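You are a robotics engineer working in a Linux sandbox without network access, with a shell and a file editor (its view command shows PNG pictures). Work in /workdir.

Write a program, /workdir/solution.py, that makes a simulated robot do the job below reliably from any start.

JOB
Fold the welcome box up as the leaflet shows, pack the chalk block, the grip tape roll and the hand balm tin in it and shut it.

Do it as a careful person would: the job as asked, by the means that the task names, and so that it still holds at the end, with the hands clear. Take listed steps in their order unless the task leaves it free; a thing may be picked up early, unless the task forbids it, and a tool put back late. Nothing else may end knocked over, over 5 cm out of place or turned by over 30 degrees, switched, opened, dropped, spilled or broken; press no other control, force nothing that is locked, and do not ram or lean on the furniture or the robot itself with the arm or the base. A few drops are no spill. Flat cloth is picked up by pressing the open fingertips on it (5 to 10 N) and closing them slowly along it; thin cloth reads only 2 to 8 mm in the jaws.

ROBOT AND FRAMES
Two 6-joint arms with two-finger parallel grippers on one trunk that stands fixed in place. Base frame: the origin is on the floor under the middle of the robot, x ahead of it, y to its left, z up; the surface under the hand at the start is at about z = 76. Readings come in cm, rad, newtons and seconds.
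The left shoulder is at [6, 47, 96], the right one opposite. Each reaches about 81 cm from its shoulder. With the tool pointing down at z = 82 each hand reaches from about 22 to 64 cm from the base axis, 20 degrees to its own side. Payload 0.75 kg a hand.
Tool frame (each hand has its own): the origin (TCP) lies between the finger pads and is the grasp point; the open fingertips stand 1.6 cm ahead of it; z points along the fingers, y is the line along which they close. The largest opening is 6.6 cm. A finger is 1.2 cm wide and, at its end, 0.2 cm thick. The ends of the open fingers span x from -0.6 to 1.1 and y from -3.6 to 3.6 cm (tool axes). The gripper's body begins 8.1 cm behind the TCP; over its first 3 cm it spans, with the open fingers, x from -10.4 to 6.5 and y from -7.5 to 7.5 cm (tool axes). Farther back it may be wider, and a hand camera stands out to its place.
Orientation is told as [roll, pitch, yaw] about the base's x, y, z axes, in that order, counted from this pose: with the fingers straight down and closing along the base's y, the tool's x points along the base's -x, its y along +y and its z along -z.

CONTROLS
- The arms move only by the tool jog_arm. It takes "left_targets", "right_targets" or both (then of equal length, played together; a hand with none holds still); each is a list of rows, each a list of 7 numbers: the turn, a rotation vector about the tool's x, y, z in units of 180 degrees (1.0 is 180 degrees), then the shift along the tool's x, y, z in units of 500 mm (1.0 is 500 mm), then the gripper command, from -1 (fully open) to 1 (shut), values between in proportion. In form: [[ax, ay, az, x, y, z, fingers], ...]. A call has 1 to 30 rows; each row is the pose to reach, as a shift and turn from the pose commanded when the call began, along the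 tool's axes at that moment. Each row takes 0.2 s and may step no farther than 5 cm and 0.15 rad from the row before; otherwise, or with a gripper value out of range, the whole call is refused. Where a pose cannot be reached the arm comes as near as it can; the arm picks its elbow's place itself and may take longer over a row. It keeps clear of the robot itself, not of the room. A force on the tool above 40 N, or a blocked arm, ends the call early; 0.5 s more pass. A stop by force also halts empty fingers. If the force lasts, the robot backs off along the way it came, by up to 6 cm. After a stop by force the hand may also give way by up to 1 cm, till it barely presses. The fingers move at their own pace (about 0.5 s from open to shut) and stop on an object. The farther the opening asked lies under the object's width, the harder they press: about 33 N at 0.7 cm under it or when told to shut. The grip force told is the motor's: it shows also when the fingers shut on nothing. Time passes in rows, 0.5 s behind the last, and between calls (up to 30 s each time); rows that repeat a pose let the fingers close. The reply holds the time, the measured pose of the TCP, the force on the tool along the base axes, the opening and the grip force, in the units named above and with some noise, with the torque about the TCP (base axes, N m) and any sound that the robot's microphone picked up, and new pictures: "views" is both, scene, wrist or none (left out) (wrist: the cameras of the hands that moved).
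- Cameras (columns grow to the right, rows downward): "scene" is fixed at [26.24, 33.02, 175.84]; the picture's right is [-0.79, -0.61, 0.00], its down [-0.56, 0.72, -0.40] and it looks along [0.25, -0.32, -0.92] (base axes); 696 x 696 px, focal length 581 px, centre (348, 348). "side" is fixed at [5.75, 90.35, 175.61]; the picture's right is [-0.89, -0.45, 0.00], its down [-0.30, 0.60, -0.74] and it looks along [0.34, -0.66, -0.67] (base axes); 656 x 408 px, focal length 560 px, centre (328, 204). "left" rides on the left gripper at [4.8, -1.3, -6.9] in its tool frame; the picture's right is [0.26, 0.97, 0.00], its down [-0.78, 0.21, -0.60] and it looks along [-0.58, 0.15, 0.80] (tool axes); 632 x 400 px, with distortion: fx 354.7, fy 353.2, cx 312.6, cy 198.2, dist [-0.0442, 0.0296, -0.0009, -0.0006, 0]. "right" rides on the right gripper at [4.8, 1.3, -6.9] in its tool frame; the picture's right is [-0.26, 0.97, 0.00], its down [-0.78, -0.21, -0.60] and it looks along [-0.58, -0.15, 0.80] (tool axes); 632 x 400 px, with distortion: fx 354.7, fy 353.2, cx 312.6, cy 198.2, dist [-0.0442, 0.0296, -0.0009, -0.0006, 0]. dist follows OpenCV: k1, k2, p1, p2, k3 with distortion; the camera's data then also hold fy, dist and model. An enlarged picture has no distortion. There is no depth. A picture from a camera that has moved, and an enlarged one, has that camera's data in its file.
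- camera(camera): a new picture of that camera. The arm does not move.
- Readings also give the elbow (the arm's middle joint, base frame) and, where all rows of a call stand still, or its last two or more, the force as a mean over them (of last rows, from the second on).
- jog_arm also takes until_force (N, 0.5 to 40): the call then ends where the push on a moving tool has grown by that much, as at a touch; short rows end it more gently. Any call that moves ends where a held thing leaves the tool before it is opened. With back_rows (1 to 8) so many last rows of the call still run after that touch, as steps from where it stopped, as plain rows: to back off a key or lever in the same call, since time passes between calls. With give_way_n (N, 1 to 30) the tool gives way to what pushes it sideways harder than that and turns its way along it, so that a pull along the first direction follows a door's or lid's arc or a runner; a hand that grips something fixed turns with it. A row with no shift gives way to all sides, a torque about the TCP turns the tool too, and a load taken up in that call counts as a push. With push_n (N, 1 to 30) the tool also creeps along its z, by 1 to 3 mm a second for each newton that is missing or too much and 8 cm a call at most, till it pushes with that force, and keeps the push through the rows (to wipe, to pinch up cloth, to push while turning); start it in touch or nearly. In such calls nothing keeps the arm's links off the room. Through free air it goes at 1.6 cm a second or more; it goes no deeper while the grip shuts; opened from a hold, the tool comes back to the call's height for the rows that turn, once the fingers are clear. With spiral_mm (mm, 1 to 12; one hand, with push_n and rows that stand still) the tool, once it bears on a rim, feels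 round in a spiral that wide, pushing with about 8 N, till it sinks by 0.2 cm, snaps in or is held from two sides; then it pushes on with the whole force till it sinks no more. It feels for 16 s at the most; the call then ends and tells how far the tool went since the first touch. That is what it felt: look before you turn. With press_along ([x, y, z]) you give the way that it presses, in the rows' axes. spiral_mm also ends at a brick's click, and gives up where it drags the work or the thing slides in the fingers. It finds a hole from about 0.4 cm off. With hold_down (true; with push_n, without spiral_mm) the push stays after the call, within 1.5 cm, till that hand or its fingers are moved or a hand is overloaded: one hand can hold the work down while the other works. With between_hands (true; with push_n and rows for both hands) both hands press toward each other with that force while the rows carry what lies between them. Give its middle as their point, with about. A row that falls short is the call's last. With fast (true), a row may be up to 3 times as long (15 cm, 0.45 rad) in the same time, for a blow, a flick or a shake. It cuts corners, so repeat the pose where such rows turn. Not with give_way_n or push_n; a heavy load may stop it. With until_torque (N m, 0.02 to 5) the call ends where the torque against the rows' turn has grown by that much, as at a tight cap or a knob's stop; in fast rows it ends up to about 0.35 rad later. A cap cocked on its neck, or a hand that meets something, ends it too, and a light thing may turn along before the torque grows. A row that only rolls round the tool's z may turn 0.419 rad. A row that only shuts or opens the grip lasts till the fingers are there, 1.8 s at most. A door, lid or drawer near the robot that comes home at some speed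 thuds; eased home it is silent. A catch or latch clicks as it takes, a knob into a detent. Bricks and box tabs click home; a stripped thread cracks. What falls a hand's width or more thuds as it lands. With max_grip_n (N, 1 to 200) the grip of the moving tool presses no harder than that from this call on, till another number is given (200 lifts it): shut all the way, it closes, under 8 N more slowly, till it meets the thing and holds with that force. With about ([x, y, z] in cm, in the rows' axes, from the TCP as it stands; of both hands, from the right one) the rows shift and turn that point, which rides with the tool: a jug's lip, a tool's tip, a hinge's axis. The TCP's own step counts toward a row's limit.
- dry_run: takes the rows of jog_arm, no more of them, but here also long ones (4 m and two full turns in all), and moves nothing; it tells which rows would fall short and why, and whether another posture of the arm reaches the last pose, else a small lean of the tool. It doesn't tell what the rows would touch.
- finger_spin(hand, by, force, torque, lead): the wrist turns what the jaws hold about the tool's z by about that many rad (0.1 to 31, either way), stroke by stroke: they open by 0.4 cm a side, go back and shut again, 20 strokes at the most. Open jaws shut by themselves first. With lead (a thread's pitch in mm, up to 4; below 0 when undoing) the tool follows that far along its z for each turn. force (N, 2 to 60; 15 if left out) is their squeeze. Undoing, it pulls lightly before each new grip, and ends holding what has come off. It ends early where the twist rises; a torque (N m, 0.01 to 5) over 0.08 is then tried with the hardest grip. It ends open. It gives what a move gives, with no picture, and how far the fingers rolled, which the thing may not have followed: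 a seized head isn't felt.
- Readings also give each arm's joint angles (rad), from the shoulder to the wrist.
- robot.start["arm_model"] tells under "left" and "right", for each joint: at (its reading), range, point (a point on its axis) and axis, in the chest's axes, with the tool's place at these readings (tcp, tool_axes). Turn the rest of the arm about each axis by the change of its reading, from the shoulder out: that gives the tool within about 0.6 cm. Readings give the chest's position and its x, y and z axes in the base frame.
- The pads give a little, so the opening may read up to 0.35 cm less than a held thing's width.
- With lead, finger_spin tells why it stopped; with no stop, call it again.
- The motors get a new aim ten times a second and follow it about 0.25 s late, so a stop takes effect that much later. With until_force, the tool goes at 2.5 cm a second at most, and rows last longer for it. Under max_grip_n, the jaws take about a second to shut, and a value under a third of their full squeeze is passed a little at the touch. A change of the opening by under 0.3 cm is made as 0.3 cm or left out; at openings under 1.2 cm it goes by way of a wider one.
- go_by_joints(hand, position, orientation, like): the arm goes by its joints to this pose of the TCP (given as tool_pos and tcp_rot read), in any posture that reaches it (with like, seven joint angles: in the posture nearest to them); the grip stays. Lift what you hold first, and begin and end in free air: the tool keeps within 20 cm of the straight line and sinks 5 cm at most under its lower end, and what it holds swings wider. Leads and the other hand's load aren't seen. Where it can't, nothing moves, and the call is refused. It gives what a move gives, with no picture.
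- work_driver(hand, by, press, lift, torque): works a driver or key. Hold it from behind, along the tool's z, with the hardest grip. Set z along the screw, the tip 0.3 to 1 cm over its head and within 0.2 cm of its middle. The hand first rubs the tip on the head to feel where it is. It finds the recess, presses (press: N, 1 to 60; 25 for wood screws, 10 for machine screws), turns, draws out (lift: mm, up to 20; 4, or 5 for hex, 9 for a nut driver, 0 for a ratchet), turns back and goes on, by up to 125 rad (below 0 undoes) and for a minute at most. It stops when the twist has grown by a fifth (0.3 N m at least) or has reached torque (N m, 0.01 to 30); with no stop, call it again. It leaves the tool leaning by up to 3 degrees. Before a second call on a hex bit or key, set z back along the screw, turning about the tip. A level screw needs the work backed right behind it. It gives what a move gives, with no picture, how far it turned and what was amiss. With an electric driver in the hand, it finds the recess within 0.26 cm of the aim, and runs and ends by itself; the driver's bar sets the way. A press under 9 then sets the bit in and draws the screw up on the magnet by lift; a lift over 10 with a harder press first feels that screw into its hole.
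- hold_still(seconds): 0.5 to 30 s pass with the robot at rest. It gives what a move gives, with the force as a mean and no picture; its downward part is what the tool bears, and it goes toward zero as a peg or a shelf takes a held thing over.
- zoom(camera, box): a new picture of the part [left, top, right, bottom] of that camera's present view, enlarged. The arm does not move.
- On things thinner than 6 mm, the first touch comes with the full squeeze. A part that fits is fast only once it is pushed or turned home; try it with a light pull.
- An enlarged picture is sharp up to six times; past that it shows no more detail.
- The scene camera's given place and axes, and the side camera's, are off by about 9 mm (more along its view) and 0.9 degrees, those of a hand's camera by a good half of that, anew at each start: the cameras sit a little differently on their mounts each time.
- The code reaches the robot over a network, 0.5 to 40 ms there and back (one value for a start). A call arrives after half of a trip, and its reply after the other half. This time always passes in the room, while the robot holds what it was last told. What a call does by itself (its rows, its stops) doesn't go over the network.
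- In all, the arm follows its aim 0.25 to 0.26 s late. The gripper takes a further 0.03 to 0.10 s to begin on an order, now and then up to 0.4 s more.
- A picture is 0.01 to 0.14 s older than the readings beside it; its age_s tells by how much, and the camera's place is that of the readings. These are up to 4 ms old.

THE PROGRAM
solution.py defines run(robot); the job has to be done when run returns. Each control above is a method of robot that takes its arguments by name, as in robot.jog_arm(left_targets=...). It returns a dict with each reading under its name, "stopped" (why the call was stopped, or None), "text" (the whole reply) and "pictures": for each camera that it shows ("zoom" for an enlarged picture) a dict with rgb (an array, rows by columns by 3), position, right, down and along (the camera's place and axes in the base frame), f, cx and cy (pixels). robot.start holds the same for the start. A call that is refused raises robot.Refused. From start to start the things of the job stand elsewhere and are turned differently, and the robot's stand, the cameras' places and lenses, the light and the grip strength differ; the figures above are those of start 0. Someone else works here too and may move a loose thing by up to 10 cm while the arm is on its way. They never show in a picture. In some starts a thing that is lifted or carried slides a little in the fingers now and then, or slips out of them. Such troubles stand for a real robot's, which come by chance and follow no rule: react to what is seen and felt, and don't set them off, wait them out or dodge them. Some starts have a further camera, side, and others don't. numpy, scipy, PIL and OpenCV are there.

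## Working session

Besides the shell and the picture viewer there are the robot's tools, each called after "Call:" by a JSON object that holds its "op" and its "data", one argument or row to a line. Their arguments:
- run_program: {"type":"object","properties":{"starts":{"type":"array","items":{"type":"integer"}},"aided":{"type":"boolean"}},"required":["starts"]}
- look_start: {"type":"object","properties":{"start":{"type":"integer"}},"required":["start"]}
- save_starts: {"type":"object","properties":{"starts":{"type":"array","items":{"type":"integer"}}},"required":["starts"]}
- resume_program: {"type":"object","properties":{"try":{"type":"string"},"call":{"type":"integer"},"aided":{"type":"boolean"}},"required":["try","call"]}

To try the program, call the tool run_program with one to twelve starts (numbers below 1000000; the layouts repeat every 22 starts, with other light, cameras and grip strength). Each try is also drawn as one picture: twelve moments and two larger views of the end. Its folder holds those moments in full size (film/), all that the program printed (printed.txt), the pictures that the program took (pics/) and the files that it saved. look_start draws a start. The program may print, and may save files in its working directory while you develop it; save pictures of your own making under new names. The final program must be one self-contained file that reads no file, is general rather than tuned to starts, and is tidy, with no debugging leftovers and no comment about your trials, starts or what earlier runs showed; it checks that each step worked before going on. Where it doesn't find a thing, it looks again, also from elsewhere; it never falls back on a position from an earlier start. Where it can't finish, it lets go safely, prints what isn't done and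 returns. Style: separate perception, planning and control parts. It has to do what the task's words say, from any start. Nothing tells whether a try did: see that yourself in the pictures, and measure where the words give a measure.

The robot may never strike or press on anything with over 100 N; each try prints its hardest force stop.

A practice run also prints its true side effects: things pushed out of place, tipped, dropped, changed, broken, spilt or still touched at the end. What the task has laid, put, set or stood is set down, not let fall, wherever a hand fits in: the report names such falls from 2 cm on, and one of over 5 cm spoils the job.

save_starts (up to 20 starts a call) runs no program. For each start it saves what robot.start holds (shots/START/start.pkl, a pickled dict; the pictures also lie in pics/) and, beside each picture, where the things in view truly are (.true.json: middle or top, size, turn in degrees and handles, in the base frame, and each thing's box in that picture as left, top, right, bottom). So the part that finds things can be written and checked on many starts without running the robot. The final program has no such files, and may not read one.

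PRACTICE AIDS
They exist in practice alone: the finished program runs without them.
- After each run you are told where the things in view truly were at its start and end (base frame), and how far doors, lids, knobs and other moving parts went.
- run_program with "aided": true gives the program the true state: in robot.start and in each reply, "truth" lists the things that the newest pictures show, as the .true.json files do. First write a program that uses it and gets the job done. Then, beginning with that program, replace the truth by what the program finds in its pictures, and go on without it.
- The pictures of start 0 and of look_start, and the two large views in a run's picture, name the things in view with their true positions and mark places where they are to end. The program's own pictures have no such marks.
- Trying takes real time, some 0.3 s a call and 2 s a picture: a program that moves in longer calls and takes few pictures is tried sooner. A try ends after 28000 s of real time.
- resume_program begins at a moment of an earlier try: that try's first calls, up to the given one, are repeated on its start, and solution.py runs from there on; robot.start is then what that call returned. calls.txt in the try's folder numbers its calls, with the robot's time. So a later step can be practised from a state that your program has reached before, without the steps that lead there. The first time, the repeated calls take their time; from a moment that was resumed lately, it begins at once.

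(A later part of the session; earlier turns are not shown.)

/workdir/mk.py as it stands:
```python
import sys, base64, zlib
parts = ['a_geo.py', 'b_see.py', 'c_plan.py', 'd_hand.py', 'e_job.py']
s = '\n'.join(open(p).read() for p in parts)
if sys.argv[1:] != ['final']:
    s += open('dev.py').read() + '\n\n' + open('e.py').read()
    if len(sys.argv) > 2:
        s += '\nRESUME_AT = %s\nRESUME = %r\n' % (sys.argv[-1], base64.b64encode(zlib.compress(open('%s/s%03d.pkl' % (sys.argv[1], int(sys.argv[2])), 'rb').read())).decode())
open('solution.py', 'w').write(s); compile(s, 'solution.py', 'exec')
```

```bash
cd /workdir && ls runs | sed 's/.*_start//' | sort -n | uniq | tr '\n' ' '; echo; python3 mk.py && tail -30 solution.py; cat dev.py
```

```text
0 1 2 3 4 5 6 7 9 10 11 13 14 15 16 19 20 22 27 29 30 32 33 34 37 38 39 40 43 
def inspect(self, *a, **k):
    _inspect(self, *a, **k); save(self, None)
Job.inspect = inspect
def multi(job, what, cams=('side', 'scene', 'left'), names=('back', 'lid', 'flap', 'left wing', 'right wing', 'top')):
    ang, tb = {}, None
    for cam in cams:
        r = SPY.camera(camera=cam); ang.update(true_angles(r))
        tb = next((t for t in r.get('truth', []) if t['name'] == 'welcome box'), tb)
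        if cam == cams[0]: n = SPY.n; cv2.imwrite('k%03d.jpg' % n, r['pictures'][cam]['rgb'][:, :, ::-1].copy())
    print('%d note %s' % (n, what), *([tb['centre'], tb['yaw'], tb['tilt']] if tb else []), ' '.join('%s=%.0f' % (SHORT[k], ang[k]) for k in names if k in ang))
Job.multi = multi

_attempt = Job.attempt
def attempt(self, stage):
    print('== STAGE', stage.__name__, SPY.n, 't%.0f' % SPY.t); save(self, None) if self.left.aim else 0
    return _attempt(self, stage)
Job.attempt = attempt
_sight = Job.sight
def sight(self, view, name, near, spread):
    g = _sight(self, view, name, near, spread); im = view.rgb[:, :, ::-1].copy()
    t = [t for t in SPY.last.get('truth', []) if t['name'] == name]
    if g: cv2.polylines(im, [np.round(cv2.convexHull(view.project(self.tracker.pose_of(view), g.corners).astype('f4')) * 16).astype('i4')], True, (0, 255, 0), 1, cv2.LINE_AA, 4)
    cv2.imwrite('g%03d%s.jpg' % (SPY.n, name[0]), im); pickle.dump((view.rgb, view.hidden, view.focal, view.centre, self.tracker.pose_of(view), near, spread), open('g%03d%s.pkl' % (SPY.n, name[0]), 'wb'))
    print(SPY.n, 'sight', view.camera, name[:5], *((g.place, '%.0f' % g.yaw, 'box', ((g.place - self.box.origin) @ self.box.axes)[:2]) if g else ('NONE',)), *(('| true', t[0]['centre'], t[0]['yaw'], t[0]['tilt'] or '') if t else ()))
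    return g
Job.sight = sight


def trial(job):
    whole(job); overview(job)

# ---------------- development harness ----------------
import pickle, base64, zlib
np.set_printoptions(precision=2, suppress=True, linewidth=200)
TRUE = {'left side': 'left side', 'right side': 'right side', 'front wall': 'front', 'wall top': 'top', 'inner wall': 'inner',
        'back wall': 'back', 'lid': 'lid', 'lid flap': 'flap', 'left lid wing': 'left wing', 'right lid wing': 'right wing'}
SHORT = {n: (''.join(w[0] for w in n.split()) if ' ' in n else n) for n in FLAPS}
import builtins
LOG = open('log.txt', 'w')
def print(*a, **k): builtins.print(*a, file=LOG, flush=True, **k)
class Spy:
    def __init__(s, robot, n=0):
        s.t = 0; s.gaps = {}; s.r, s.start, s.Refused, s.n, s.last, s.log = robot, robot.start, robot.Refused, n, robot.start, []
    def __getattr__(s, k):
        f = getattr(s.r, k)
        def call(**kw):
            r = s.last = f(**kw); s.n += 1; s.t = r.get('t', s.t)
            if 'left_grip_width' in r: s.gaps = {a: b for a, b in r.items() if a not in ('pictures', 'truth', 'text')}
            for l in r['text'].split('\n'):
                if not l.startswith(('t:', 'left_', 'right_', 'chest', 'left joints allow', 'right joints allow', 'stops so far')) and l.strip() and k not in ('camera', 'zoom'): print('  >>', s.n, l[:220])
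            return r
        return call
def true_angles(r):
    return {TRUE.get(t['name'][12:], t['name'][12:]): t['now'] for t in r.get('truth', []) if 'now' in t and t['name'].startswith('welcome')}
def fmt(a): return ' '.join('%s=%.0f' % (SHORT[k], v) for k, v in a.items() if abs(v) > 1.5)
KEEP = [True]
_observe = Tracker.observe
def observe(self, view):
    self.drawing = None; camera = view.camera
    if KEEP[0]: pickle.dump((self.state, self.cover, self.strayed, self.loose, SPY.last, {h: m.__dict__ for h, m in self.models.items()}, SPY.gaps), open('o%03d.pkl' % SPY.n, 'wb'))
    def tip(): return (self.models[camera].tip(view.joints)[0] - self.box.origin) @ self.box.axes
    t0 = tip() if camera == 'right' else 0
    ok = _observe(self, view); moved = ' d%s' % (tip() - t0) if camera == 'right' else ''; im = view.rgb[:, :, ::-1].copy(); r = SPY.last
    if self.drawing:
        for u, s, m in zip(*self.drawing[:3]):
            if s: cv2.circle(im, (int(u[0] + .5), int(u[1] + .5)), 1, (0, 255, 0) if m else (0, 0, 255), -1)
    cv2.imwrite('k%03d.jpg' % SPY.n, im)
    tb = [t for t in r.get('truth', []) if t['name'] == 'welcome box']
    print('%d t%.0f see %s %s %s' % (SPY.n, SPY.t, camera, ('ok' if ok else 'FAIL') + moved, np.sum(list(self.support.values()), 0)), self.state[self.POSE].round(1),
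          ' '.join('%s=%.0f%s' % (SHORT[k], v, '?' if self.doubt(k) > 3 else '') for k, v in self.box.angles.items() if abs(v) > 1.5),
          *(['| true', tb[0]['centre'][:2], tb[0]['yaw'], 'tilt%s' % tb[0]['tilt'] if tb[0]['tilt'] else ''] if tb else []), fmt(true_angles(r)))
    return ok
Tracker.observe = observe
_follow = Hand.follow
VERBOSE = [True]
def follow(self, steps, pace=1.0, wait=0, **o):
    ok = _follow(self, steps, pace, wait, **o); r = self.reply
    SPY.log.append((self.name, self.q, self.band, self.force, self.aim, self.model.read_joints(r), r[self.name + '_wrist_force'], r[self.name + '_moment']))
    if VERBOSE[0] and pace < 3: print('   %d %s lag' % (SPY.n, self.name[0]), self.lag, 'F', r[self.name + '_wrist_force'], 'w', self.gap, 'gf', self.squeeze)
    return ok
Hand.follow = follow
def note(self, what, cam='left'):
    r = SPY.camera(camera=cam); cv2.imwrite('k%03d.jpg' % SPY.n, r['pictures'][cam]['rgb'][:, :, ::-1].copy())
    tb = [t for t in r.get('truth', []) if t['name'] == 'welcome box']
    print('%d note %s' % (SPY.n, what), *([tb[0]['centre'], tb[0]['yaw'], tb[0]['tilt']] if tb else []), fmt(true_angles(r)))
Job.note = note
def overview(job, what='', rad=20):
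    c = SPY.start['pictures']['scene'] if 'scene' in SPY.start.get('pictures', {}) else job.scene0
    X = job.box.at(0, 2, 3); P = picture_pose(c); l = (X - P[0]) @ P[1]; u = l[:2] / l[2] * c['f'] + c['cx']; k = c['f'] * rad / norm(X - c['position'])
    r = SPY.zoom(camera='scene', box=[int(max(0, u[0] - k)), int(max(0, u[1] - k)), int(min(696, u[0] + k)), int(min(696, u[1] + k))])
    cv2.imwrite('k%03d.jpg' % SPY.n, r['pictures']['zoom']['rgb'][:, :, ::-1].copy())
    print('%d over %s' % (SPY.n, what), fmt(true_angles(r)))
def save(job, tag):
    keep = [(o, o.robot) for o in (job, job.left, job.right)]
    for o, _ in keep: o.robot = None
    reps = job.left.reply, job.right.reply
    for h in (job.left, job.right): h.reply = {k: v for k, v in h.reply.items() if k not in ('pictures', 'truth')}
    job.tracker.drawing = None
    def plain(o): return {k: ({n: (*g.place, g.yaw) for n, g in v.items()} if k == 'goods' else v) for k, v in o.__dict__.items() if k not in ('model', 'models', 'left', 'right', 'tracker', 'robot') and not callable(v)}
    pickle.dump([plain(o) for o in (job, job.left, job.right, job.left.model, job.right.model, job.tracker)], open('s%03d.pkl' % SPY.n, 'wb'))
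    for o, r in keep: o.robot = r
    job.left.reply, job.right.reply = reps
    if tag: print('== SAVED', SPY.n, tag)
def begin(robot):
    global SPY
    SPY = Spy(robot, globals().get('RESUME_AT', 0))
    if 'RESUME' not in globals():
        job = Job(SPY); job.scene0 = {k: v for k, v in robot.start['pictures']['scene'].items() if k != 'rgb'}; return job
    objs = [c.__new__(c) for c in (Job, Hand, Hand, ArmModel, ArmModel, Tracker)]
    for o, d in zip(objs, pickle.loads(zlib.decompress(base64.b64decode(RESUME)))): o.__dict__.update(d)
    job, l, r, lm, rm, tr = objs
    job.left, job.right, job.tracker, l.model, r.model, tr.models = l, r, tr, lm, rm, {'left': lm, 'right': rm}
    job.robot = l.robot = r.robot = SPY
    for h in (l, r): h.__dict__.setdefault('jarred', False); h.__dict__.setdefault('parked', False); h.__dict__.setdefault('clicks', 0)
    job.goods = {n: Good(n, *v) for n, v in job.__dict__.get('goods', {}).items()}
    tr.__dict__.setdefault('locked', ())
    t = truth_box(job); off = {k: round(v - job.box.angles[k]) for k, v in t.angles.items() if abs(v - job.box.angles[k]) > 6 and k not in ('top', 'inner')}
    print('resume off', t.origin - job.box.origin, round(t.yaw - job.box.yaw), off)
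    if not globals().get('LAX') and (off or norm(t.origin - job.box.origin) > 1): raise SystemExit('diverged')
    return job
_run = run
def whole(job):
    global Job
    cls = Job; Job = lambda robot: job
    try: _run(job.robot)
    finally: Job = cls
def run(robot):
    job = begin(robot)
    try: trial(job)
    except Exception:
        import traceback; print(traceback.format_exc()[-900:])
    finally: pickle.dump(SPY.log, open('log.pkl', 'wb'))
def probe(job, jaws, n, tag=''):
    hand = job.left; a, m = hand.actual, hand.meant
    r = SPY.camera(camera='left'); cv2.imwrite('k%03d.jpg' % SPY.n, r['pictures']['left']['rgb'][:, :, ::-1].copy())
    t = [t for t in r['truth'] if t['name'] == 'welcome box']; c = np.array(t[0]['centre']) if t else np.zeros(3)
    if not hasattr(jaws, 'c0'): jaws.c0 = c
    y = a.axes[:, 1] * np.sign(a.axes[:, 1] @ jaws.out); A = a.tip - y * hand.gap / 2 - jaws.pivot; B = a.tip + y * hand.gap / 2 - jaws.pivot
    print('  %d %s A %.2f %.2f B %.2f %.2f tl %.1f w %.2f/%.2f gf %.1f Fz %.0f box %.1f' % (SPY.n, tag, A @ jaws.out, A[2] + .15, B @ jaws.out, B[2] + .15,
          np.degrees(turn_vector(a.axes @ m.axes.T) @ jaws.axis), hand.gap, hand.opening, hand.squeeze, hand.reply['left_wrist_force'][2], (c - jaws.c0) @ jaws.out), fmt({k: v for k, v in true_angles(r).items() if k in n}))

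def truth_box(job):
    """the true box in the estimate's frame (dev only)"""
    ang, tb = {}, None
    for cam in ('scene', 'left'):
        r = SPY.camera(camera=cam); ang.update(true_angles(r))
        tb = next((t for t in r.get('truth', []) if t['name'] == 'welcome box'), tb)
    return Box(tb['centre'][0] + 0.8, tb['centre'][1], tb['yaw'], {**job.box.angles, **ang})
def resync(job):
    for h in (job.left, job.right):
        h.reply = SPY.start; h.opening = OPEN; h.place_by_joints(*h.model.read_pose(SPY.start))
    job.tracker.expect(truth_box(job), 0.5, stirred=1.0); job.inspect(job.box.at(0, -3))
_inspect = Job.inspect
def inspect(self, *a, **k):
    _inspect(self, *a, **k); save(self, None)
Job.inspect = inspect
def multi(job, what, cams=('side', 'scene', 'left'), names=('back', 'lid', 'flap', 'left wing', 'right wing', 'top')):
    ang, tb = {}, None
    for cam in cams:
        r = SPY.camera(camera=cam); ang.update(true_angles(r))
        tb = next((t for t in r.get('truth', []) if t['name'] == 'welcome box'), tb)
        if cam == cams[0]: n = SPY.n; cv2.imwrite('k%03d.jpg' % n, r['pictures'][cam]['rgb'][:, :, ::-1].copy())
    print('%d note %s' % (n, what), *([tb['centre'], tb['yaw'], tb['tilt']] if tb else []), ' '.join('%s=%.0f' % (SHORT[k], ang[k]) for k in names if k in ang))
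Job.multi = multi

_attempt = Job.attempt
def attempt(self, stage):
    print('== STAGE', stage.__name__, SPY.n, 't%.0f' % SPY.t); save(self, None) if self.left.aim else 0
    return _attempt(self, stage)
Job.attempt = attempt
_sight = Job.sight
def sight(self, view, name, near, spread):
    g = _sight(self, view, name, near, spread); im = view.rgb[:, :, ::-1].copy()
    t = [t for t in SPY.last.get('truth', []) if t['name'] == name]
    if g: cv2.polylines(im, [np.round(cv2.convexHull(view.project(self.tracker.pose_of(view), g.corners).astype('f4')) * 16).astype('i4')], True, (0, 255, 0), 1, cv2.LINE_AA, 4)
    cv2.imwrite('g%03d%s.jpg' % (SPY.n, name[0]), im); pickle.dump((view.rgb, view.hidden, view.focal, view.centre, self.tracker.pose_of(view), near, spread), open('g%03d%s.pkl' % (SPY.n, name[0]), 'wb'))
    print(SPY.n, 'sight', view.camera, name[:5], *((g.place, '%.0f' % g.yaw, 'box', ((g.place - self.box.origin) @ self.box.axes)[:2]) if g else ('NONE',)), *(('| true', t[0]['centre'], t[0]['yaw'], t[0]['tilt'] or '') if t else ()))
    return g
Job.sight = sight
```

```bash
cd /workdir && cat d_hand.py && cat c_plan.py
```

```text
# ----------------------------------------------------------------------------------------------
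# Control: moving one arm
# ----------------------------------------------------------------------------------------------

class Hand:
    """Moves the fingertips along steps, leading each joint by its sag, its dead band and its load."""

    def __init__(self, robot, name):
        self.robot, self.name, self.reply = robot, name, robot.start
        self.model = ArmModel(name, robot.start)
        self.q = self.model.read_joints(self.reply)
        self.aim, self.band, self.force, self.opening = None, np.zeros(6), np.zeros(3), OPEN
        self.jarred, self.parked, self.clicks = False, False, 0

    @property
    def gap(self):
        return self.reply[self.name + '_grip_width']

    @property
    def squeeze(self):
        return self.reply[self.name + '_gripper_force']

    @property
    def meant(self):
        return Step(*self.model.tip(self.q), self.opening, self.force)

    @property
    def actual(self):
        return Step(*self.model.tip(self.model.read_joints(self.reply)), self.opening)

    @property
    def lag(self):
        return self.actual.tip - self.meant.tip

    def adopt(self, aim):
        """The robot now aims at this pose, and is where its readings say."""
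        self.aim, self.q, self.force = aim, self.model.read_joints(self.reply), np.zeros(3)
        sag, band = self.model.slack(self.q)
        aimed = self.model.nominal_joints(*aim, near=self.q)
        self.band = np.zeros(6) if aimed is None else np.clip((aimed - self.q - sag) / band, -1, 1)

    def place_by_joints(self, tcp, axes):
        """Goes to a pose as the readings tell it, which also settles where the robot aims."""
        orientation = Rotation.from_matrix(axes @ DOWN).as_euler('xyz')
        self.reply = self.robot.go_by_joints(hand=self.name, position=tcp.tolist(), orientation=orientation.tolist())
        self.adopt((tcp, axes))
        self.jarred = False

    def rows(self, steps, pace):
        """For each row: the pose to aim at, the opening, and the joints, dead bands and force that go with it."""
        model, rows = self.model, []
        last, q, band, force = self.meant, self.q, self.band, self.force
        for step in steps:
            twist = turn_vector(last.axes.T @ step.axes)
            count = math.ceil(max(norm(step.tip - last.tip) / pace, norm(twist) / min(0.11, 0.02 + pace / 10),
                                  norm(step.force - last.force) / 6, 1e-3))
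            opening = last.opening if step.opening is None else step.opening
            for share in np.arange(1, count + 1) / count:
                new = model.joints(last.tip + share * (step.tip - last.tip), last.axes @ turn(share * twist), q)
                if new is None:
                    raise Trouble('the %s arm cannot reach' % self.name)
                push = last.force + share * (step.force - last.force)
                sag, width = model.slack(new)
                lead = model.wind_up(new, push)
                swung = np.clip(band + (new - q + 0.1 * (lead - model.wind_up(new, force))) / 4e-4, -1, 1)
                if np.abs((swung - band) * width).max() > 0.012:
                    aim = q + model.slack(q)[0] + width * swung + model.wind_up(q, force)
                    rows.append((model.nominal(aim), rows[-1][1] if rows else self.opening, q, swung, force))
                q, band, force = new, swung, push
                rows.append((model.nominal(q + sag + width * band + lead), opening, q, band, force))
            last = step.using(opening)
        return rows

    def follow(self, steps, pace=1.0, wait=0, **options):
        """Plays the steps, about so many cm a row, then waits so many rows; tells whether nothing stopped them."""
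        rows = self.rows(steps, pace)
        rows += rows[-1:] * wait
        for first in range(0, len(rows), 30):
            batch, (tcp, axes) = rows[first:first + 30], self.aim
            targets = [[*(turn_vector(axes.T @ to_axes) / np.pi).tolist(), *((to - tcp) @ axes / 50).tolist(),
                        float(np.clip(1 - 2 * opening / OPEN, -1, 1))] for (to, to_axes), opening, *_ in batch]
            self.reply = self.robot.jog_arm(**{self.name + '_targets': targets}, views='none', **options)
            self.aim, self.opening, self.q, self.band, self.force = batch[-1]
            self.parked, self.clicks = False, self.clicks + self.reply['text'].count('click')
            if 'out of reach' in self.reply['text']:
                self.place_by_joints(*self.model.read_pose(self.reply))
                raise Trouble('the %s arm cannot reach' % self.name)
            if self.reply['stopped']:
                self.opening = self.opening if self.squeeze > 10 else self.gap
                q = self.model.read_joints(self.reply)
                self.adopt(self.model.nominal(q + self.model.slack(q)[0] * ('held thing' in self.reply['stopped'])))
                self.jarred = True
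                return False
        return True

    def settle(self, step, most=1.2):
        """Leads the last step further, by so many cm at most, until the fingertips are as low as it asks."""
        lead = 0.0
        for _ in range(4):
            short = self.actual.tip[2] - step.tip[2]
            if short < 0.1 or lead >= most:
                return
            lead = min(lead + short, most)
            self.follow([Step(step.tip - lead * UP, step.axes, step.opening, step.force)], pace=0.4, wait=1)

    def grip(self, opening, wait=3, **options):
        return self.follow([self.meant.using(opening)], wait=wait, **options)

    def let_go(self, opening, distance=6.0):
        """Eases off, opens, and draws the fingers out along their length, even if a stop comes between."""
        here = self.actual
        eased = here.shifted((0.2 + abs(here.axes[2, 1]) * (opening - self.gap) / 2) * UP)
        for _ in range(4):
            if self.follow([eased, eased.using(opening)], wait=1) and self.follow(
                    [self.within_reach(eased.withdrawn(distance, opening))], pace=1.5):
                return
        raise Trouble('the %s hand is stuck' % self.name)

    def within_reach(self, step):
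        """The step, drawn towards the shoulder by up to 10 cm if the arm needs that."""
        for _ in range(20):
            if ease(self.model, [step]) < 0:
                step = step.shifted(-0.5 * unit((step.tip - self.model.shoulder) * [1, 1, 0]))
        return step

    def way_to(self, goal, height):
        """Steps up to a height, across with the wrist turning the way that its joints allow, and down to the goal."""
        start = self.meant.using(force=np.zeros(3))
        end = self.model.joints(goal.tip, goal.axes)
        if end is None:
            raise Trouble('the %s arm cannot reach' % self.name)
        first, last = start.tip + UP * max(height - start.tip[2], 0), goal.tip + UP * max(height - goal.tip[2], 0)
        steps = [Step(first, start.axes)]
        count = math.ceil(max(np.abs(end - self.q).max() / 0.3, norm(last - first) / 10, 1))
        for share in np.arange(1, count + 1) / count:
            tip, axes = self.model.tip(self.q + share * (end - self.q))
            tip[2] = first[2] + share * (last[2] - first[2])
            steps.append(Step(tip, axes, goal.opening))
        return [self.within_reach(step) for step in steps] + [goal]

    def travel(self, goal, height=TABLE + 9, **options):
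        height = max(height, TABLE + 24) if self.parked else height
        if self.jarred:
            self.follow(self.way_to(goal, height)[:1], pace=2.0, wait=1)
            self.place_by_joints(*self.aim)
        return self.follow(self.way_to(goal, height), pace=3.5, **options)

    def park(self):
        """Rises, and goes to the side, out of the other arm's way and out of the scene camera's."""
        if not self.parked:
            if self.aim is not None and self.actual.tip[2] < TABLE + 24:
                self.follow(self.way_to(self.meant, TABLE + 25)[:1], pace=3.0)
            self.place_by_joints(np.array([25.0, -72 * self.model.side, 106]), about(UP, -45 * self.model.side) @ DOWN)
            self.parked = True

# ----------------------------------------------------------------------------------------------
# Planning
# ----------------------------------------------------------------------------------------------

class Step:
    """A pose of the fingertips, with the opening asked for and the force that they are to push with."""

    def __init__(self, tip, axes, opening=None, force=(0.0, 0.0, 0.0)):
        self.tip, self.axes, self.opening, self.force = np.array(tip, float), axes, opening, np.array(force, float)

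    def shifted(self, shift, opening=None):
        return Step(self.tip + shift, self.axes, self.opening if opening is None else opening)

    def withdrawn(self, distance, opening=None):
        return self.shifted(-distance * self.axes[:, 2], opening)

    def using(self, opening=None, force=None):
        return Step(self.tip, self.axes, self.opening if opening is None else opening,
                    self.force if force is None else force)


def ease(model, steps):
    """How far the arm stays from its limits (rad) along the steps; below 0 where it can't follow them."""
    least, q = np.inf, None
    for step in steps:
        q = model.joints(step.tip, step.axes, q)
        least = min(least, model.margin(q))
        if least < 0:
            break
    return least


def steps_in(plan):
    if isinstance(plan, Step):
        return [plan]
    return [step for part in (plan.values() if isinstance(plan, dict) else plan) for step in steps_in(part)]


def easiest(model, choices, steps_of=steps_in, enough=0.3):
    """The first of the choices whose steps leave the arm enough room, or else the one that leaves the most."""
    merits = [min(ease(model, steps_of(choice)), enough) for choice in choices]
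    if max(merits, default=-1) < 0:
        raise Trouble('the %s arm cannot reach' % model.hand)
    return choices[int(np.argmax(merits))]


def view_from(model, target, twist, distance, lean=0.0, roll=0.0, lowest=TABLE + 9):
    """A pose from which the hand's camera sees the target past its fingers; twist 0 looks away from the shoulder."""
    outward = unit((target - model.shoulder) * [1, 1, 0])
    axes = about(UP, atan2d(outward[1], outward[0]) + twist) @ about([1, 0, 0], roll) @ about([0, 1, 0], lean) @ DOWN
    sight = axes @ model.mount[1] @ unit([0.0, -0.15, 1.0])
    tip = target - distance * sight + axes @ (TIP - model.mount[0])
    if tip[0] < 26:
        return None
    tip = np.maximum(tip, [30, -np.inf, max(lowest, TABLE + 9)])
    for _ in range(40):
        if ease(model, [Step(tip, axes)]) > 0.1:
            return Step(tip, axes, OPEN)
        tip = tip - unit((tip - model.shoulder) * [1, 1, 0])
    return None


def slide_route(clutter, box, goal, shoulder):
    """Places of the box on a way to about the goal, on which it keeps off the clutter as well as it can."""
    def apart(point):
        return np.square(TableMap.PLACES - point[:2]).sum(2)

    yaws = box.yaw + wrap(goal.yaw - box.yaw) * np.clip(np.linspace(-0.2, 1.1, 16), 0, 1)
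    costs, too_far = [1e4 * apart(box.origin)], 20 * np.maximum(np.sqrt(apart(shoulder)) - 53, 0) ** 2
    for yaw in yaws:
        shape = cv2.blur(TableMap.stamp(box.moved(0, 0, yaw)).astype('f4'), (7, 7))
        reached = costs[-1]
        for axis in (0, 1):
            reached = np.min([np.roll(reached, step, axis) + 0.5 * step ** 2 for step in range(-8, 9)], 0)
        costs.append(reached + too_far + 0.5 * cv2.filter2D(clutter, -1, shape, borderType=cv2.BORDER_REPLICATE))
    route, pull = [goal], 40.0
    for cost, yaw in zip(costs[::-1], yaws[::-1]):
        cell = np.unravel_index((cost + pull * apart(route[-1].origin)).argmin(), cost.shape)
        route.append(box.moved(*TableMap.PLACES[cell], yaw))
        pull = 0.5 / TableMap.CELL ** 2
    return route[:0:-1]


class Jaws:
    """Poses of jaws that close across a crease; the hand faces either way along it and may lean that way."""

    def __init__(self, box, name, facing, lean=0.0, along=0.0):
        pivot, self.axis, self.out = box.crease(name)
        self.pivot, self.rise = pivot + along * self.axis, np.cross(self.axis, self.out)
        self.name, self.facing, self.lean = name, facing, lean

    def towards(self, angle):
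        """The way that the flap points when it is bent by this angle."""
        return self.out * cosd(angle) + self.rise * sind(angle)

    def middle(self, out, up, angle, opening, force=(0, 0, 0)):
        """The jaws, parallel to a flap at this angle, with the middle between the tips here."""
        tip = self.pivot + out * self.out + up * self.rise + 0.57 * abs(sind(self.lean)) * self.towards(angle)
        axes = axes_from(-self.towards(angle), self.facing * self.axis) @ about([0, 1, 0], self.lean)
        return Step(tip, axes, opening, force)

    def inner(self, out, up, angle, gap, opening=None, force=(0, 0, 0)):
        """The same with the inner fingertip here and the outer one a gap away."""
        step = self.middle(out, up, angle, gap if opening is None else opening, force)
        step.tip += gap / 2 * self.towards(angle - 90)
        return step


LEVEL = 90 - atan2d(CARD, OPEN)
STEEPEST = 43.0
LIGHT, FIRM, HARD = 11.0, 15.0, 22.0


class Flap:
    """A flap seen along its crease."""

    def __init__(self, name, width):
        self.name, self.width = name, width

    def point(self, angle, radius=None, outside=0.0):
        """How far out from the crease and up a point of the flap is: its edge, unless a radius is given."""
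        along = heading(angle)[:2]
        return (self.width if radius is None else radius) * along + outside * np.array([along[1], -along[0]])


SHAPES = {name: Flap(name, width) for name, width in (
    ('left side', 4.31), ('right side', 4.31), ('left wing', 3.51), ('right wing', 3.51), ('flap', 3.46), ('top', 4.75),
    ('front', 4.46), ('lid', 13.33))}


def firmness(jaws, shoulder, pinching):
    """How hard the inner tip presses (N): less where the arm stretches out in the stroke, since its friction then
    adds to the force at which the robot stops, and more for a pinch in which the arm draws in."""
    drawing_in = jaws.out @ unit((jaws.pivot - shoulder) * [1, 1, 0])
    return float(np.interp(drawing_in, (-0.5, 0.5, 0.9), (LIGHT, FIRM, HARD if pinching else FIRM)))


def pinch(jaws, flap, start, overhang=0.0, firm=FIRM, dip=0.0):
    """The jaws squeeze a flat flap between its edge and the card behind the crease, and roll over the inner tip;
    the outer tip may dip by some degrees. Returns the steps down to the card, and those of the stroke by the flap's angle."""
    out, deep = flap.point(start)
    behind, low, level = OPEN - 0.15 - out - overhang, CARD / 2, LEVEL - dip
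    push, inner, stroke = -firm * (UP + 0.25 * jaws.out), -behind - 0.45, {}
    for angle in np.arange(start, 58, 3.0):
< truncated lines 301-330 >
...EPEST)
        gap = room = out * cosd(roll) + up * sind(roll)
        if roll + 90 < angle:
            gap = (out * sind(angle) - up * cosd(angle)) / sind(angle - roll)
        if gap < 1.3 or room < 0.25 or (rolling > STEEPEST and angle - roll < 62):
            break
        wedged = np.clip((70 - angle + roll) / 30, 0, 1)
        press = firm * (0.8 + 0.2 * wedged)
        stroke[angle] = jaws.inner(-anchor, CARD / 2 + 0.2 * sind(roll), 90 + roll, gap, gap - 0.5 * wedged, -press * UP)
        if len(stroke) == 1:
            down = jaws.inner(-anchor, CARD / 2, 90 + roll, OPEN, force=-press * UP)
        reached, outer = angle, gap * heading(roll)[:2] - (anchor, 0)
    if 137 < reached < top - 2:
        radius = min((outer - face(reached, 0)) @ heading(reached)[:2], flap.width - 0.8)
        for angle in np.linspace(reached, top, math.ceil((top - reached) / 3) + 1)[1:]:
            share = min((angle - reached) / 15, 1)
            inner = np.array([-anchor - share * (flap.width + 1.2 - anchor), 0.1 + 0.6 * share])
            across = face(angle, radius) - inner
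            stroke[angle] = jaws.inner(inner[0], inner[1] + CARD / 2, 90 + atan2d(across[1], across[0]), norm(across),
                                       force=-min(20 / radius, firm) * UP)
    return [down.withdrawn(5.5), down.shifted(0.3 * UP), down], stroke


def stances(box, names, leans=(0, -12, 12, -24, 24)):
    return [Jaws(box, name, facing, lean) for lean in leans for name in names for facing in (1, -1)]


def sweeping(jaws):
    return sweep(jaws, SHAPES[jaws.name], 26, 138)[1].values()


def easiest_stance(model, box, names, pinching=False):
    """The jaws for one of these flaps. For a pinch they lean little, or the outer tip would meet the edge with a corner only."""
    if pinching:
        return easiest(model, stances(box, names, (0, 8, -8, 12, -12)),
                       lambda jaws: pinch(jaws, SHAPES[jaws.name], 0)[1].values(), 0.12)
    return easiest(model, stances(box, names), sweeping)


def holding_up(jaws, start):
    """The inner tip stays on the base, leaning back out of the inner wall's way, while the outer finger stands the
    front wall up. Returns the steps down to the card, and those of the stroke."""
    def corner(angle):
        return SHAPES['front'].point(angle, None, CARD / 2) - (0, CARD / 2)

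    anchor, steps = OPEN - 0.3 - corner(start)[0], []
    for angle, roll in np.linspace((start, 0), (86, 40), 12):
        gap = (corner(angle) + (anchor, 0)) @ heading(roll)[:2]
        steps.append(jaws.inner(-anchor, CARD / 2 + 0.2 * sind(roll), 90 + roll, gap, gap - 0.3 * (roll < 20), -LIGHT * UP))
    down = jaws.inner(-anchor, CARD / 2 + 0.1, 92, OPEN)
    return [down.shifted(5.5 * UP), down.shifted(0.3 * UP), down.using(force=-LIGHT * UP)], steps


def from_the_front(box, tilt, lean):
    """The right hand's axes when it points into the box over the front wall, closing along that wall."""
    return box.axes @ about([1, 0, 0], tilt) @ about([0, 1, 0], -lean) @ about(UP, 90) @ DOWN


def prodding(point, push, axes, force=0.0):
    """The shut fingertips touch a point of a surface, with whichever corner leads in the way of the push."""
    return Step(point - push * (np.abs(push @ axes)[:2] @ (0.58, 0.2)), axes, 0, force * push)


def rolled_wall(box, angle, front=90):
    """The box with its front wall upright and the inner wall turned so far over."""
    return box.bent({'front': front, 'top': min(angle, 90), 'inner': max(angle - 90, 0)})


def pressing_over(box, tilt, lean):
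    """Shut fingertips press the inner wall down near its edge: level, which lets the ears slip back under it, and
    on over them."""
    axes, steps = from_the_front(box, tilt, lean), []
    for angle, force in ((62, 0), (80, 1), (94, 1.5), (84, 0), (94, 1.5), (84, 0), (94, 1.5), (107, 4)):
        wall = rolled_wall(box, angle, 85)
        steps.append(prodding(wall.on('inner', -5.0, -15.75, 0), wall.placing('inner')[0][:, 2], axes, force))
    return steps


def squeezing(box, jaws):
    """The inner fingertip takes the inner wall on down while the outer finger closes in on the front wall.
    Returns the steps down to the wall, and those of the stroke."""
    steps = []
    for angle, place, clear, force in ((110, 15.35, 0.5, 0), (118, 15.35, 0.3, 2), (127, 15.35, 0.2, 3), (136, 15.35, 0.15, 3),
                                       (145, 15.5, 0.1, 3), (147, 16.2, 0.1, 3)):
        tip = rolled_wall(box, angle, 88).on('inner', 0, -place, 0) - jaws.pivot
        steps.append(jaws.inner(tip @ jaws.out, tip[2], 90, 0.25 + clear - tip @ jaws.out, force=-force * UP))
    steps.append(jaws.inner(tip @ jaws.out, 0.25, 90, steps[-1].opening))
    wide = steps[0].shifted(0.65 * jaws.out, steps[0].opening + 1.3)
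    return [wide.shifted(4 * UP), wide.shifted(0.2 * UP), steps[0].shifted(0.2 * UP)], steps


def dragging(route, shoulder):
    """Shut fingertips press on the base and draw the blank along the route. Returns the steps down, and those along."""
    axes = about(UP, atan2d(*(route[0].origin - shoulder)[1::-1])) @ about([0, 1, 0], -20) @ DOWN
    along = [prodding(box.at(0, 0, CARD), -UP, axes, LIGHT) for box in route]
    return [along[0].shifted(3 * UP), along[0].shifted(0.3 * UP)], along


def towing(route, name, facing):
    """The jaws shut on an upright wall and take the box along the route."""
    held = [Jaws(box, name, facing).middle(0, 1.2, 90, 0) for box in route]
    out = SHAPES[name].point(route[0].angles[name])[0]
    around = Jaws(route[0], name, facing).middle(out / 2, 1.4, 90, min(out + 2.4, 5.4))
    return [around.shifted(5 * UP), around], held


def ear_sweep(box, name, facing, start, top):
    """One tip stays on the base beside the side wall while the other finger carries an ear round towards it.
    Returns the steps down to the card, and the steps of the stroke by the ear's angle."""
    pivot, axis, out = box.crease(name)
    hinge = pivot + 1.9 * axis * np.sign(axis[2])
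    inward = unit(np.cross(axis, out) * [1, 1, 0])
    anchor, lean, half_width = np.array([-4.2, 2.1]), 6.0, 1.2

    def pose(finger, force):
        way = unit(finger - anchor)
        across, gap = way[0] * out + way[1] * inward, norm(finger - anchor) + 4.1 * sind(lean)
        closing = across * cosd(lean) + UP * sind(lean)
        tip = (hinge + anchor[0] * out + anchor[1] * inward) * [1, 1, 0] + (TABLE + CARD) * UP + gap / 2 * closing
        return Step(tip, axes_from(across * sind(lean) - UP * cosd(lean), facing * np.cross(UP, across)), gap, force)

    def finger_at(angle, clear):
        along, normal = np.array([cosd(angle), sind(angle)]), np.array([sind(angle), -cosd(angle)])
        for radius in np.arange(3.4, 0.5, -0.05):
            finger = radius * along
            for _ in range(3):
                finger = radius * along + (CARD / 2 + clear + half_width * abs(unit(finger - anchor) @ along)) * normal
            if norm(finger - anchor) < OPEN - 0.45:
                break
        return finger

    down = pose(finger_at(start, 0.6), (0, 0, 0))
    stroke = {angle: pose(finger_at(angle, 0), -LIGHT * UP) for angle in np.linspace(start, top, math.ceil((top - start) / 5) + 1)}
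    stroke = {angle: step for angle, step in stroke.items() if step.opening > 1.3}
    return [down.withdrawn(5.5), down.shifted(0.3 * UP), down.using(force=-LIGHT * UP)], stroke


def pinning(box, tilt, lean, inward=0.0):
    """Shut fingertips press on the top of the front wall."""
    point, axes = box.at(5, -6.7 + inward, 4.62), from_the_front(box, tilt, lean)
    return [prodding(point + 0.4 * UP, -UP, axes), prodding(point, -UP, axes, 12)]


def lifting(box, facing, lean):
    """The jaws shut on the tuck flap and carry it up and forward: the back wall stands up, then the lid's crease is
    bent. Returns the steps to the flap, those up to the upright wall, and those on to where it is let go."""
    def holding(back, lid, opening=0):
        angle = box.angles['flap'] - 0.14 * max(back + lid - box.closure, 0)
        jaws = Jaws(box.bent({'back': back, 'lid': lid}), 'flap', facing, facing * lean, -4.0)
        return jaws.middle(*SHAPES['flap'].point(angle, 1.0), angle, opening)

    def path(*corners):
        return [holding(*angles) for a, b in zip(corners, corners[1:]) for angles in np.linspace(a, b, 9)]

    start = box.angles['back'], box.angles['lid']
    around = holding(*start, 2.2)
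    return [around.withdrawn(5), around], path(start, (90, 18)), path((90, 18), (42, 65), (48, 32))


def cupping(box, facing, lean):
    """One tip wipes the lid over and down while the other comes to stand behind the back wall.
    Returns the steps to the lid, and those of the stroke."""
    jaws, gap, behind = Jaws(box, 'back', facing, facing * lean), 6.2, np.array([0.25, 2.95])

    def face(back, lid, radius):
        return 4.31 * heading(back)[:2] + SHAPES['lid'].point(back + lid, radius, CARD / 2)

    back, lid = box.angles['back'], box.angles['lid']
    near = jaws.inner(*face(back, lid, 4.3) + 0.8 * heading(back + lid - 90)[:2], min(back + lid - 30, 48), gap)
    stroke = [jaws.inner(*face(90, 30, 3.9), 50, gap), jaws.inner(*face(90, 46, 4.4), 52, gap, force=-1.5 * UP)]
    for lid, force in ((62, 2.5), (66, 2.9), (71, 3.2), (77, 3.5), (82, 4.5), (85, 3.5)):
        tip = min((face(90, lid, radius) for radius in np.arange(4, 7, 0.05)), key=lambda at: abs(norm(at - behind) - gap))
        stroke.append(jaws.inner(*tip, atan2d(*((behind - tip) * (1, -1))), gap, force=-force * UP))
    return [near.withdrawn(5), near], stroke


def lowered(box, lag):
    """The box with its lid as far down as the third step of the cupping holds it, if the fingertips lag by so much,
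    unless it stands lower by itself."""
    outer = -box.bent({'back': 90, 'lid': 62}).placing('lid')[0][:, 2]
    return box.bent({'back': 90, 'lid': max(62 - math.degrees(lag @ outer / 5.5), box.closure - 90)})


def touching(box, tilt, y, z, force=0.0, downward=False):
    """Both fingertips, side by side and pointing in over the front wall, push inwards or downwards at this place."""
    axes = from_the_front(box, tilt, 0)
    corner, way = (-0.58, -UP) if downward else (0.58, box.axes[:, 1])
    return Step(box.at(0, y, z) + corner * axes[:, 0], axes, 4.0, force * way)


def tucking(box, tilt, lever):
    """The fingertips push the tuck flap in, about a lever's length from its crease; go down with it behind the front
    wall; and press the lid home. Returns the steps of these three."""
    _, y, z = (box.crease('flap')[0] - box.origin) @ box.axes
    out = y - lever - 0.15
    tuck = [(out, 14, 0), (out, max(z - 1.0, 5.5), 0), (out + 0.5, np.clip(z - 1.7, 5.5, 8.5), 1.5)]
    guide = [(min(deep, y + 0.55), max(min(crease, z) - lever, 5.2), force)
             for deep, crease, force in ((-4.9, 9.25, 4), (-5.0, 8.4, 3), (-5.15, 7.6, 3), (-5.2, 0, 3))]
    tuck.append(guide.pop(0))
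    press = (-4.6, 8.5, 0, True), (-4.6, 6.2, 0, True), (-4.6, 4.6, 1.5, True)
    return [[touching(box, tilt, *point) for point in part] for part in (tuck, guide, press)]


def gripping(place, facing, tilt):
    """The jaws, closing level and tilted to point that way, round a good whose underside is at this place."""
    axes = about(UP, facing) @ about([0, 1, 0], -tilt) @ DOWN
    return Step(place + 0.75 * UP + 0.6 * sind(tilt) * heading(facing), axes, 0)


def carrying(start, place, facing, height, grip_facing, tilt, opening):
    """The steps from which a good is looked at, at which it is taken, to which it is carried, and at which it is laid."""
    held, laid = gripping(start, grip_facing, tilt), gripping(place, facing, tilt)
    return (held.withdrawn(8, opening).shifted(3 * held.axes[:, 0]), held, laid.shifted((TABLE + height - place[2]) * UP),
            laid.using(force=-2 * UP))


def room_at(points, goods, box):
    """How far each point on the table is from the nearest of the goods and from the box's walls."""
    local = np.abs((points - box.origin[:2]) @ box.axes[:2, :2]) - (8.65, 6.9)
    room = np.where(local.max(-1) < 0, -local.max(-1), np.linalg.norm(np.maximum(local, 0), axis=-1)) - 0.4
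    for good in goods:
        room = np.minimum(room, np.linalg.norm(points - good.place[:2], axis=-1) - (2.9 if good.name == CHALK else 2.35))
    return room


def grasps(model, good, others, box, tilts):
    """The ways to take a good, each a facing, a tilt and an opening; those that leave the fingers room come first."""
    boxed = over_box(box, good)
    outward, most = (box.yaw, 45) if boxed else (atan2d(*(good.place - model.shoulder)[1::-1]), 135)
    if good.name == CHALK:
        sides = sorted(((wrap(good.yaw + 90 * k - outward), 4.0 + k % 2) for k in range(4)),
                       key=lambda side: abs(side[0]) + 30 * side[1])
    else:
        sides = [(twist, 4.7) for twist in (0, 30, -30, 60, -60, 90, -90)]
    ways = []
    for facing, width in [(outward + twist, width) for twist, width in sides if abs(twist) <= most]:
        opening = min(width + (1.4 if boxed else 2.5), OPEN)
        fingers = good.place[:2] + np.outer((-1, 1), heading(facing + 90)[:2]) * (opening / 2 + 0.5)
        ways += [(min(room_at(fingers, others, box).min(), 1.0), (facing, tilt, opening)) for tilt in tilts]
    return [way for room, way in ways if room > max(ways)[0] - 0.3]


def over_box(box, good):
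    return bool((np.abs((good.place - box.origin) @ box.axes)[:2] < (8.65, 7.16)).all())


def packed(box, good):
    """Whether a good lies so far inside the box that the lid's wings and flap pass it."""
    return bool((np.abs((good.corners - box.at(0, 0.7)) @ box.axes)[:, :2].max(0) < (7.6, 5.6)).all())


def slot_for(box, name, others):
    """The place on the box's floor nearest to the good's own at which it keeps clear of the others."""
    own = {CHALK: (0.0, 2.9), ROLL: (4.6, -1.3), TIN: (-4.6, -1.3)}[name]
    spots = np.array([(x, y) for x in np.linspace(-4.6, 4.6, 47) for y in np.arange(-1.3, 3.2, 0.2) if y < 1.2 or abs(x) < 1.3])
    places = np.array([box.at(x, y, CARD) for x, y in spots])
    cost = np.linalg.norm(spots - own, axis=1)
    for good in others:
        outline = cv2.convexHull(good.corners[:, :2].astype('f4'))
        cost += [20 * max(3.15 + cv2.pointPolygonTest(outline, place[:2].tolist(), True), 0) ** 2 for place in places]
    return places[cost.argmin()]


def handover_place(clutter, box, taken, shoulders):
    """A bare spot of the table, away from the box and from these goods, that both arms reach."""
    places = TableMap.PLACES
    far = np.max([np.linalg.norm(places - shoulder[:2], axis=2) for shoulder in shoulders], 0)
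    behind = (places - box.origin[:2]) @ box.axes[:2, 1] > -7
    cost = (far + 40 * cv2.filter2D(clutter, -1, ring(0, 5)) + 5 * np.maximum(6.5 - room_at(places, taken, box), 0)
            + 5 * np.maximum(33 - places[..., 0], 0) + 50 * behind)
    return np.append(places[np.unravel_index(cost.argmin(), cost.shape)], TABLE)
```

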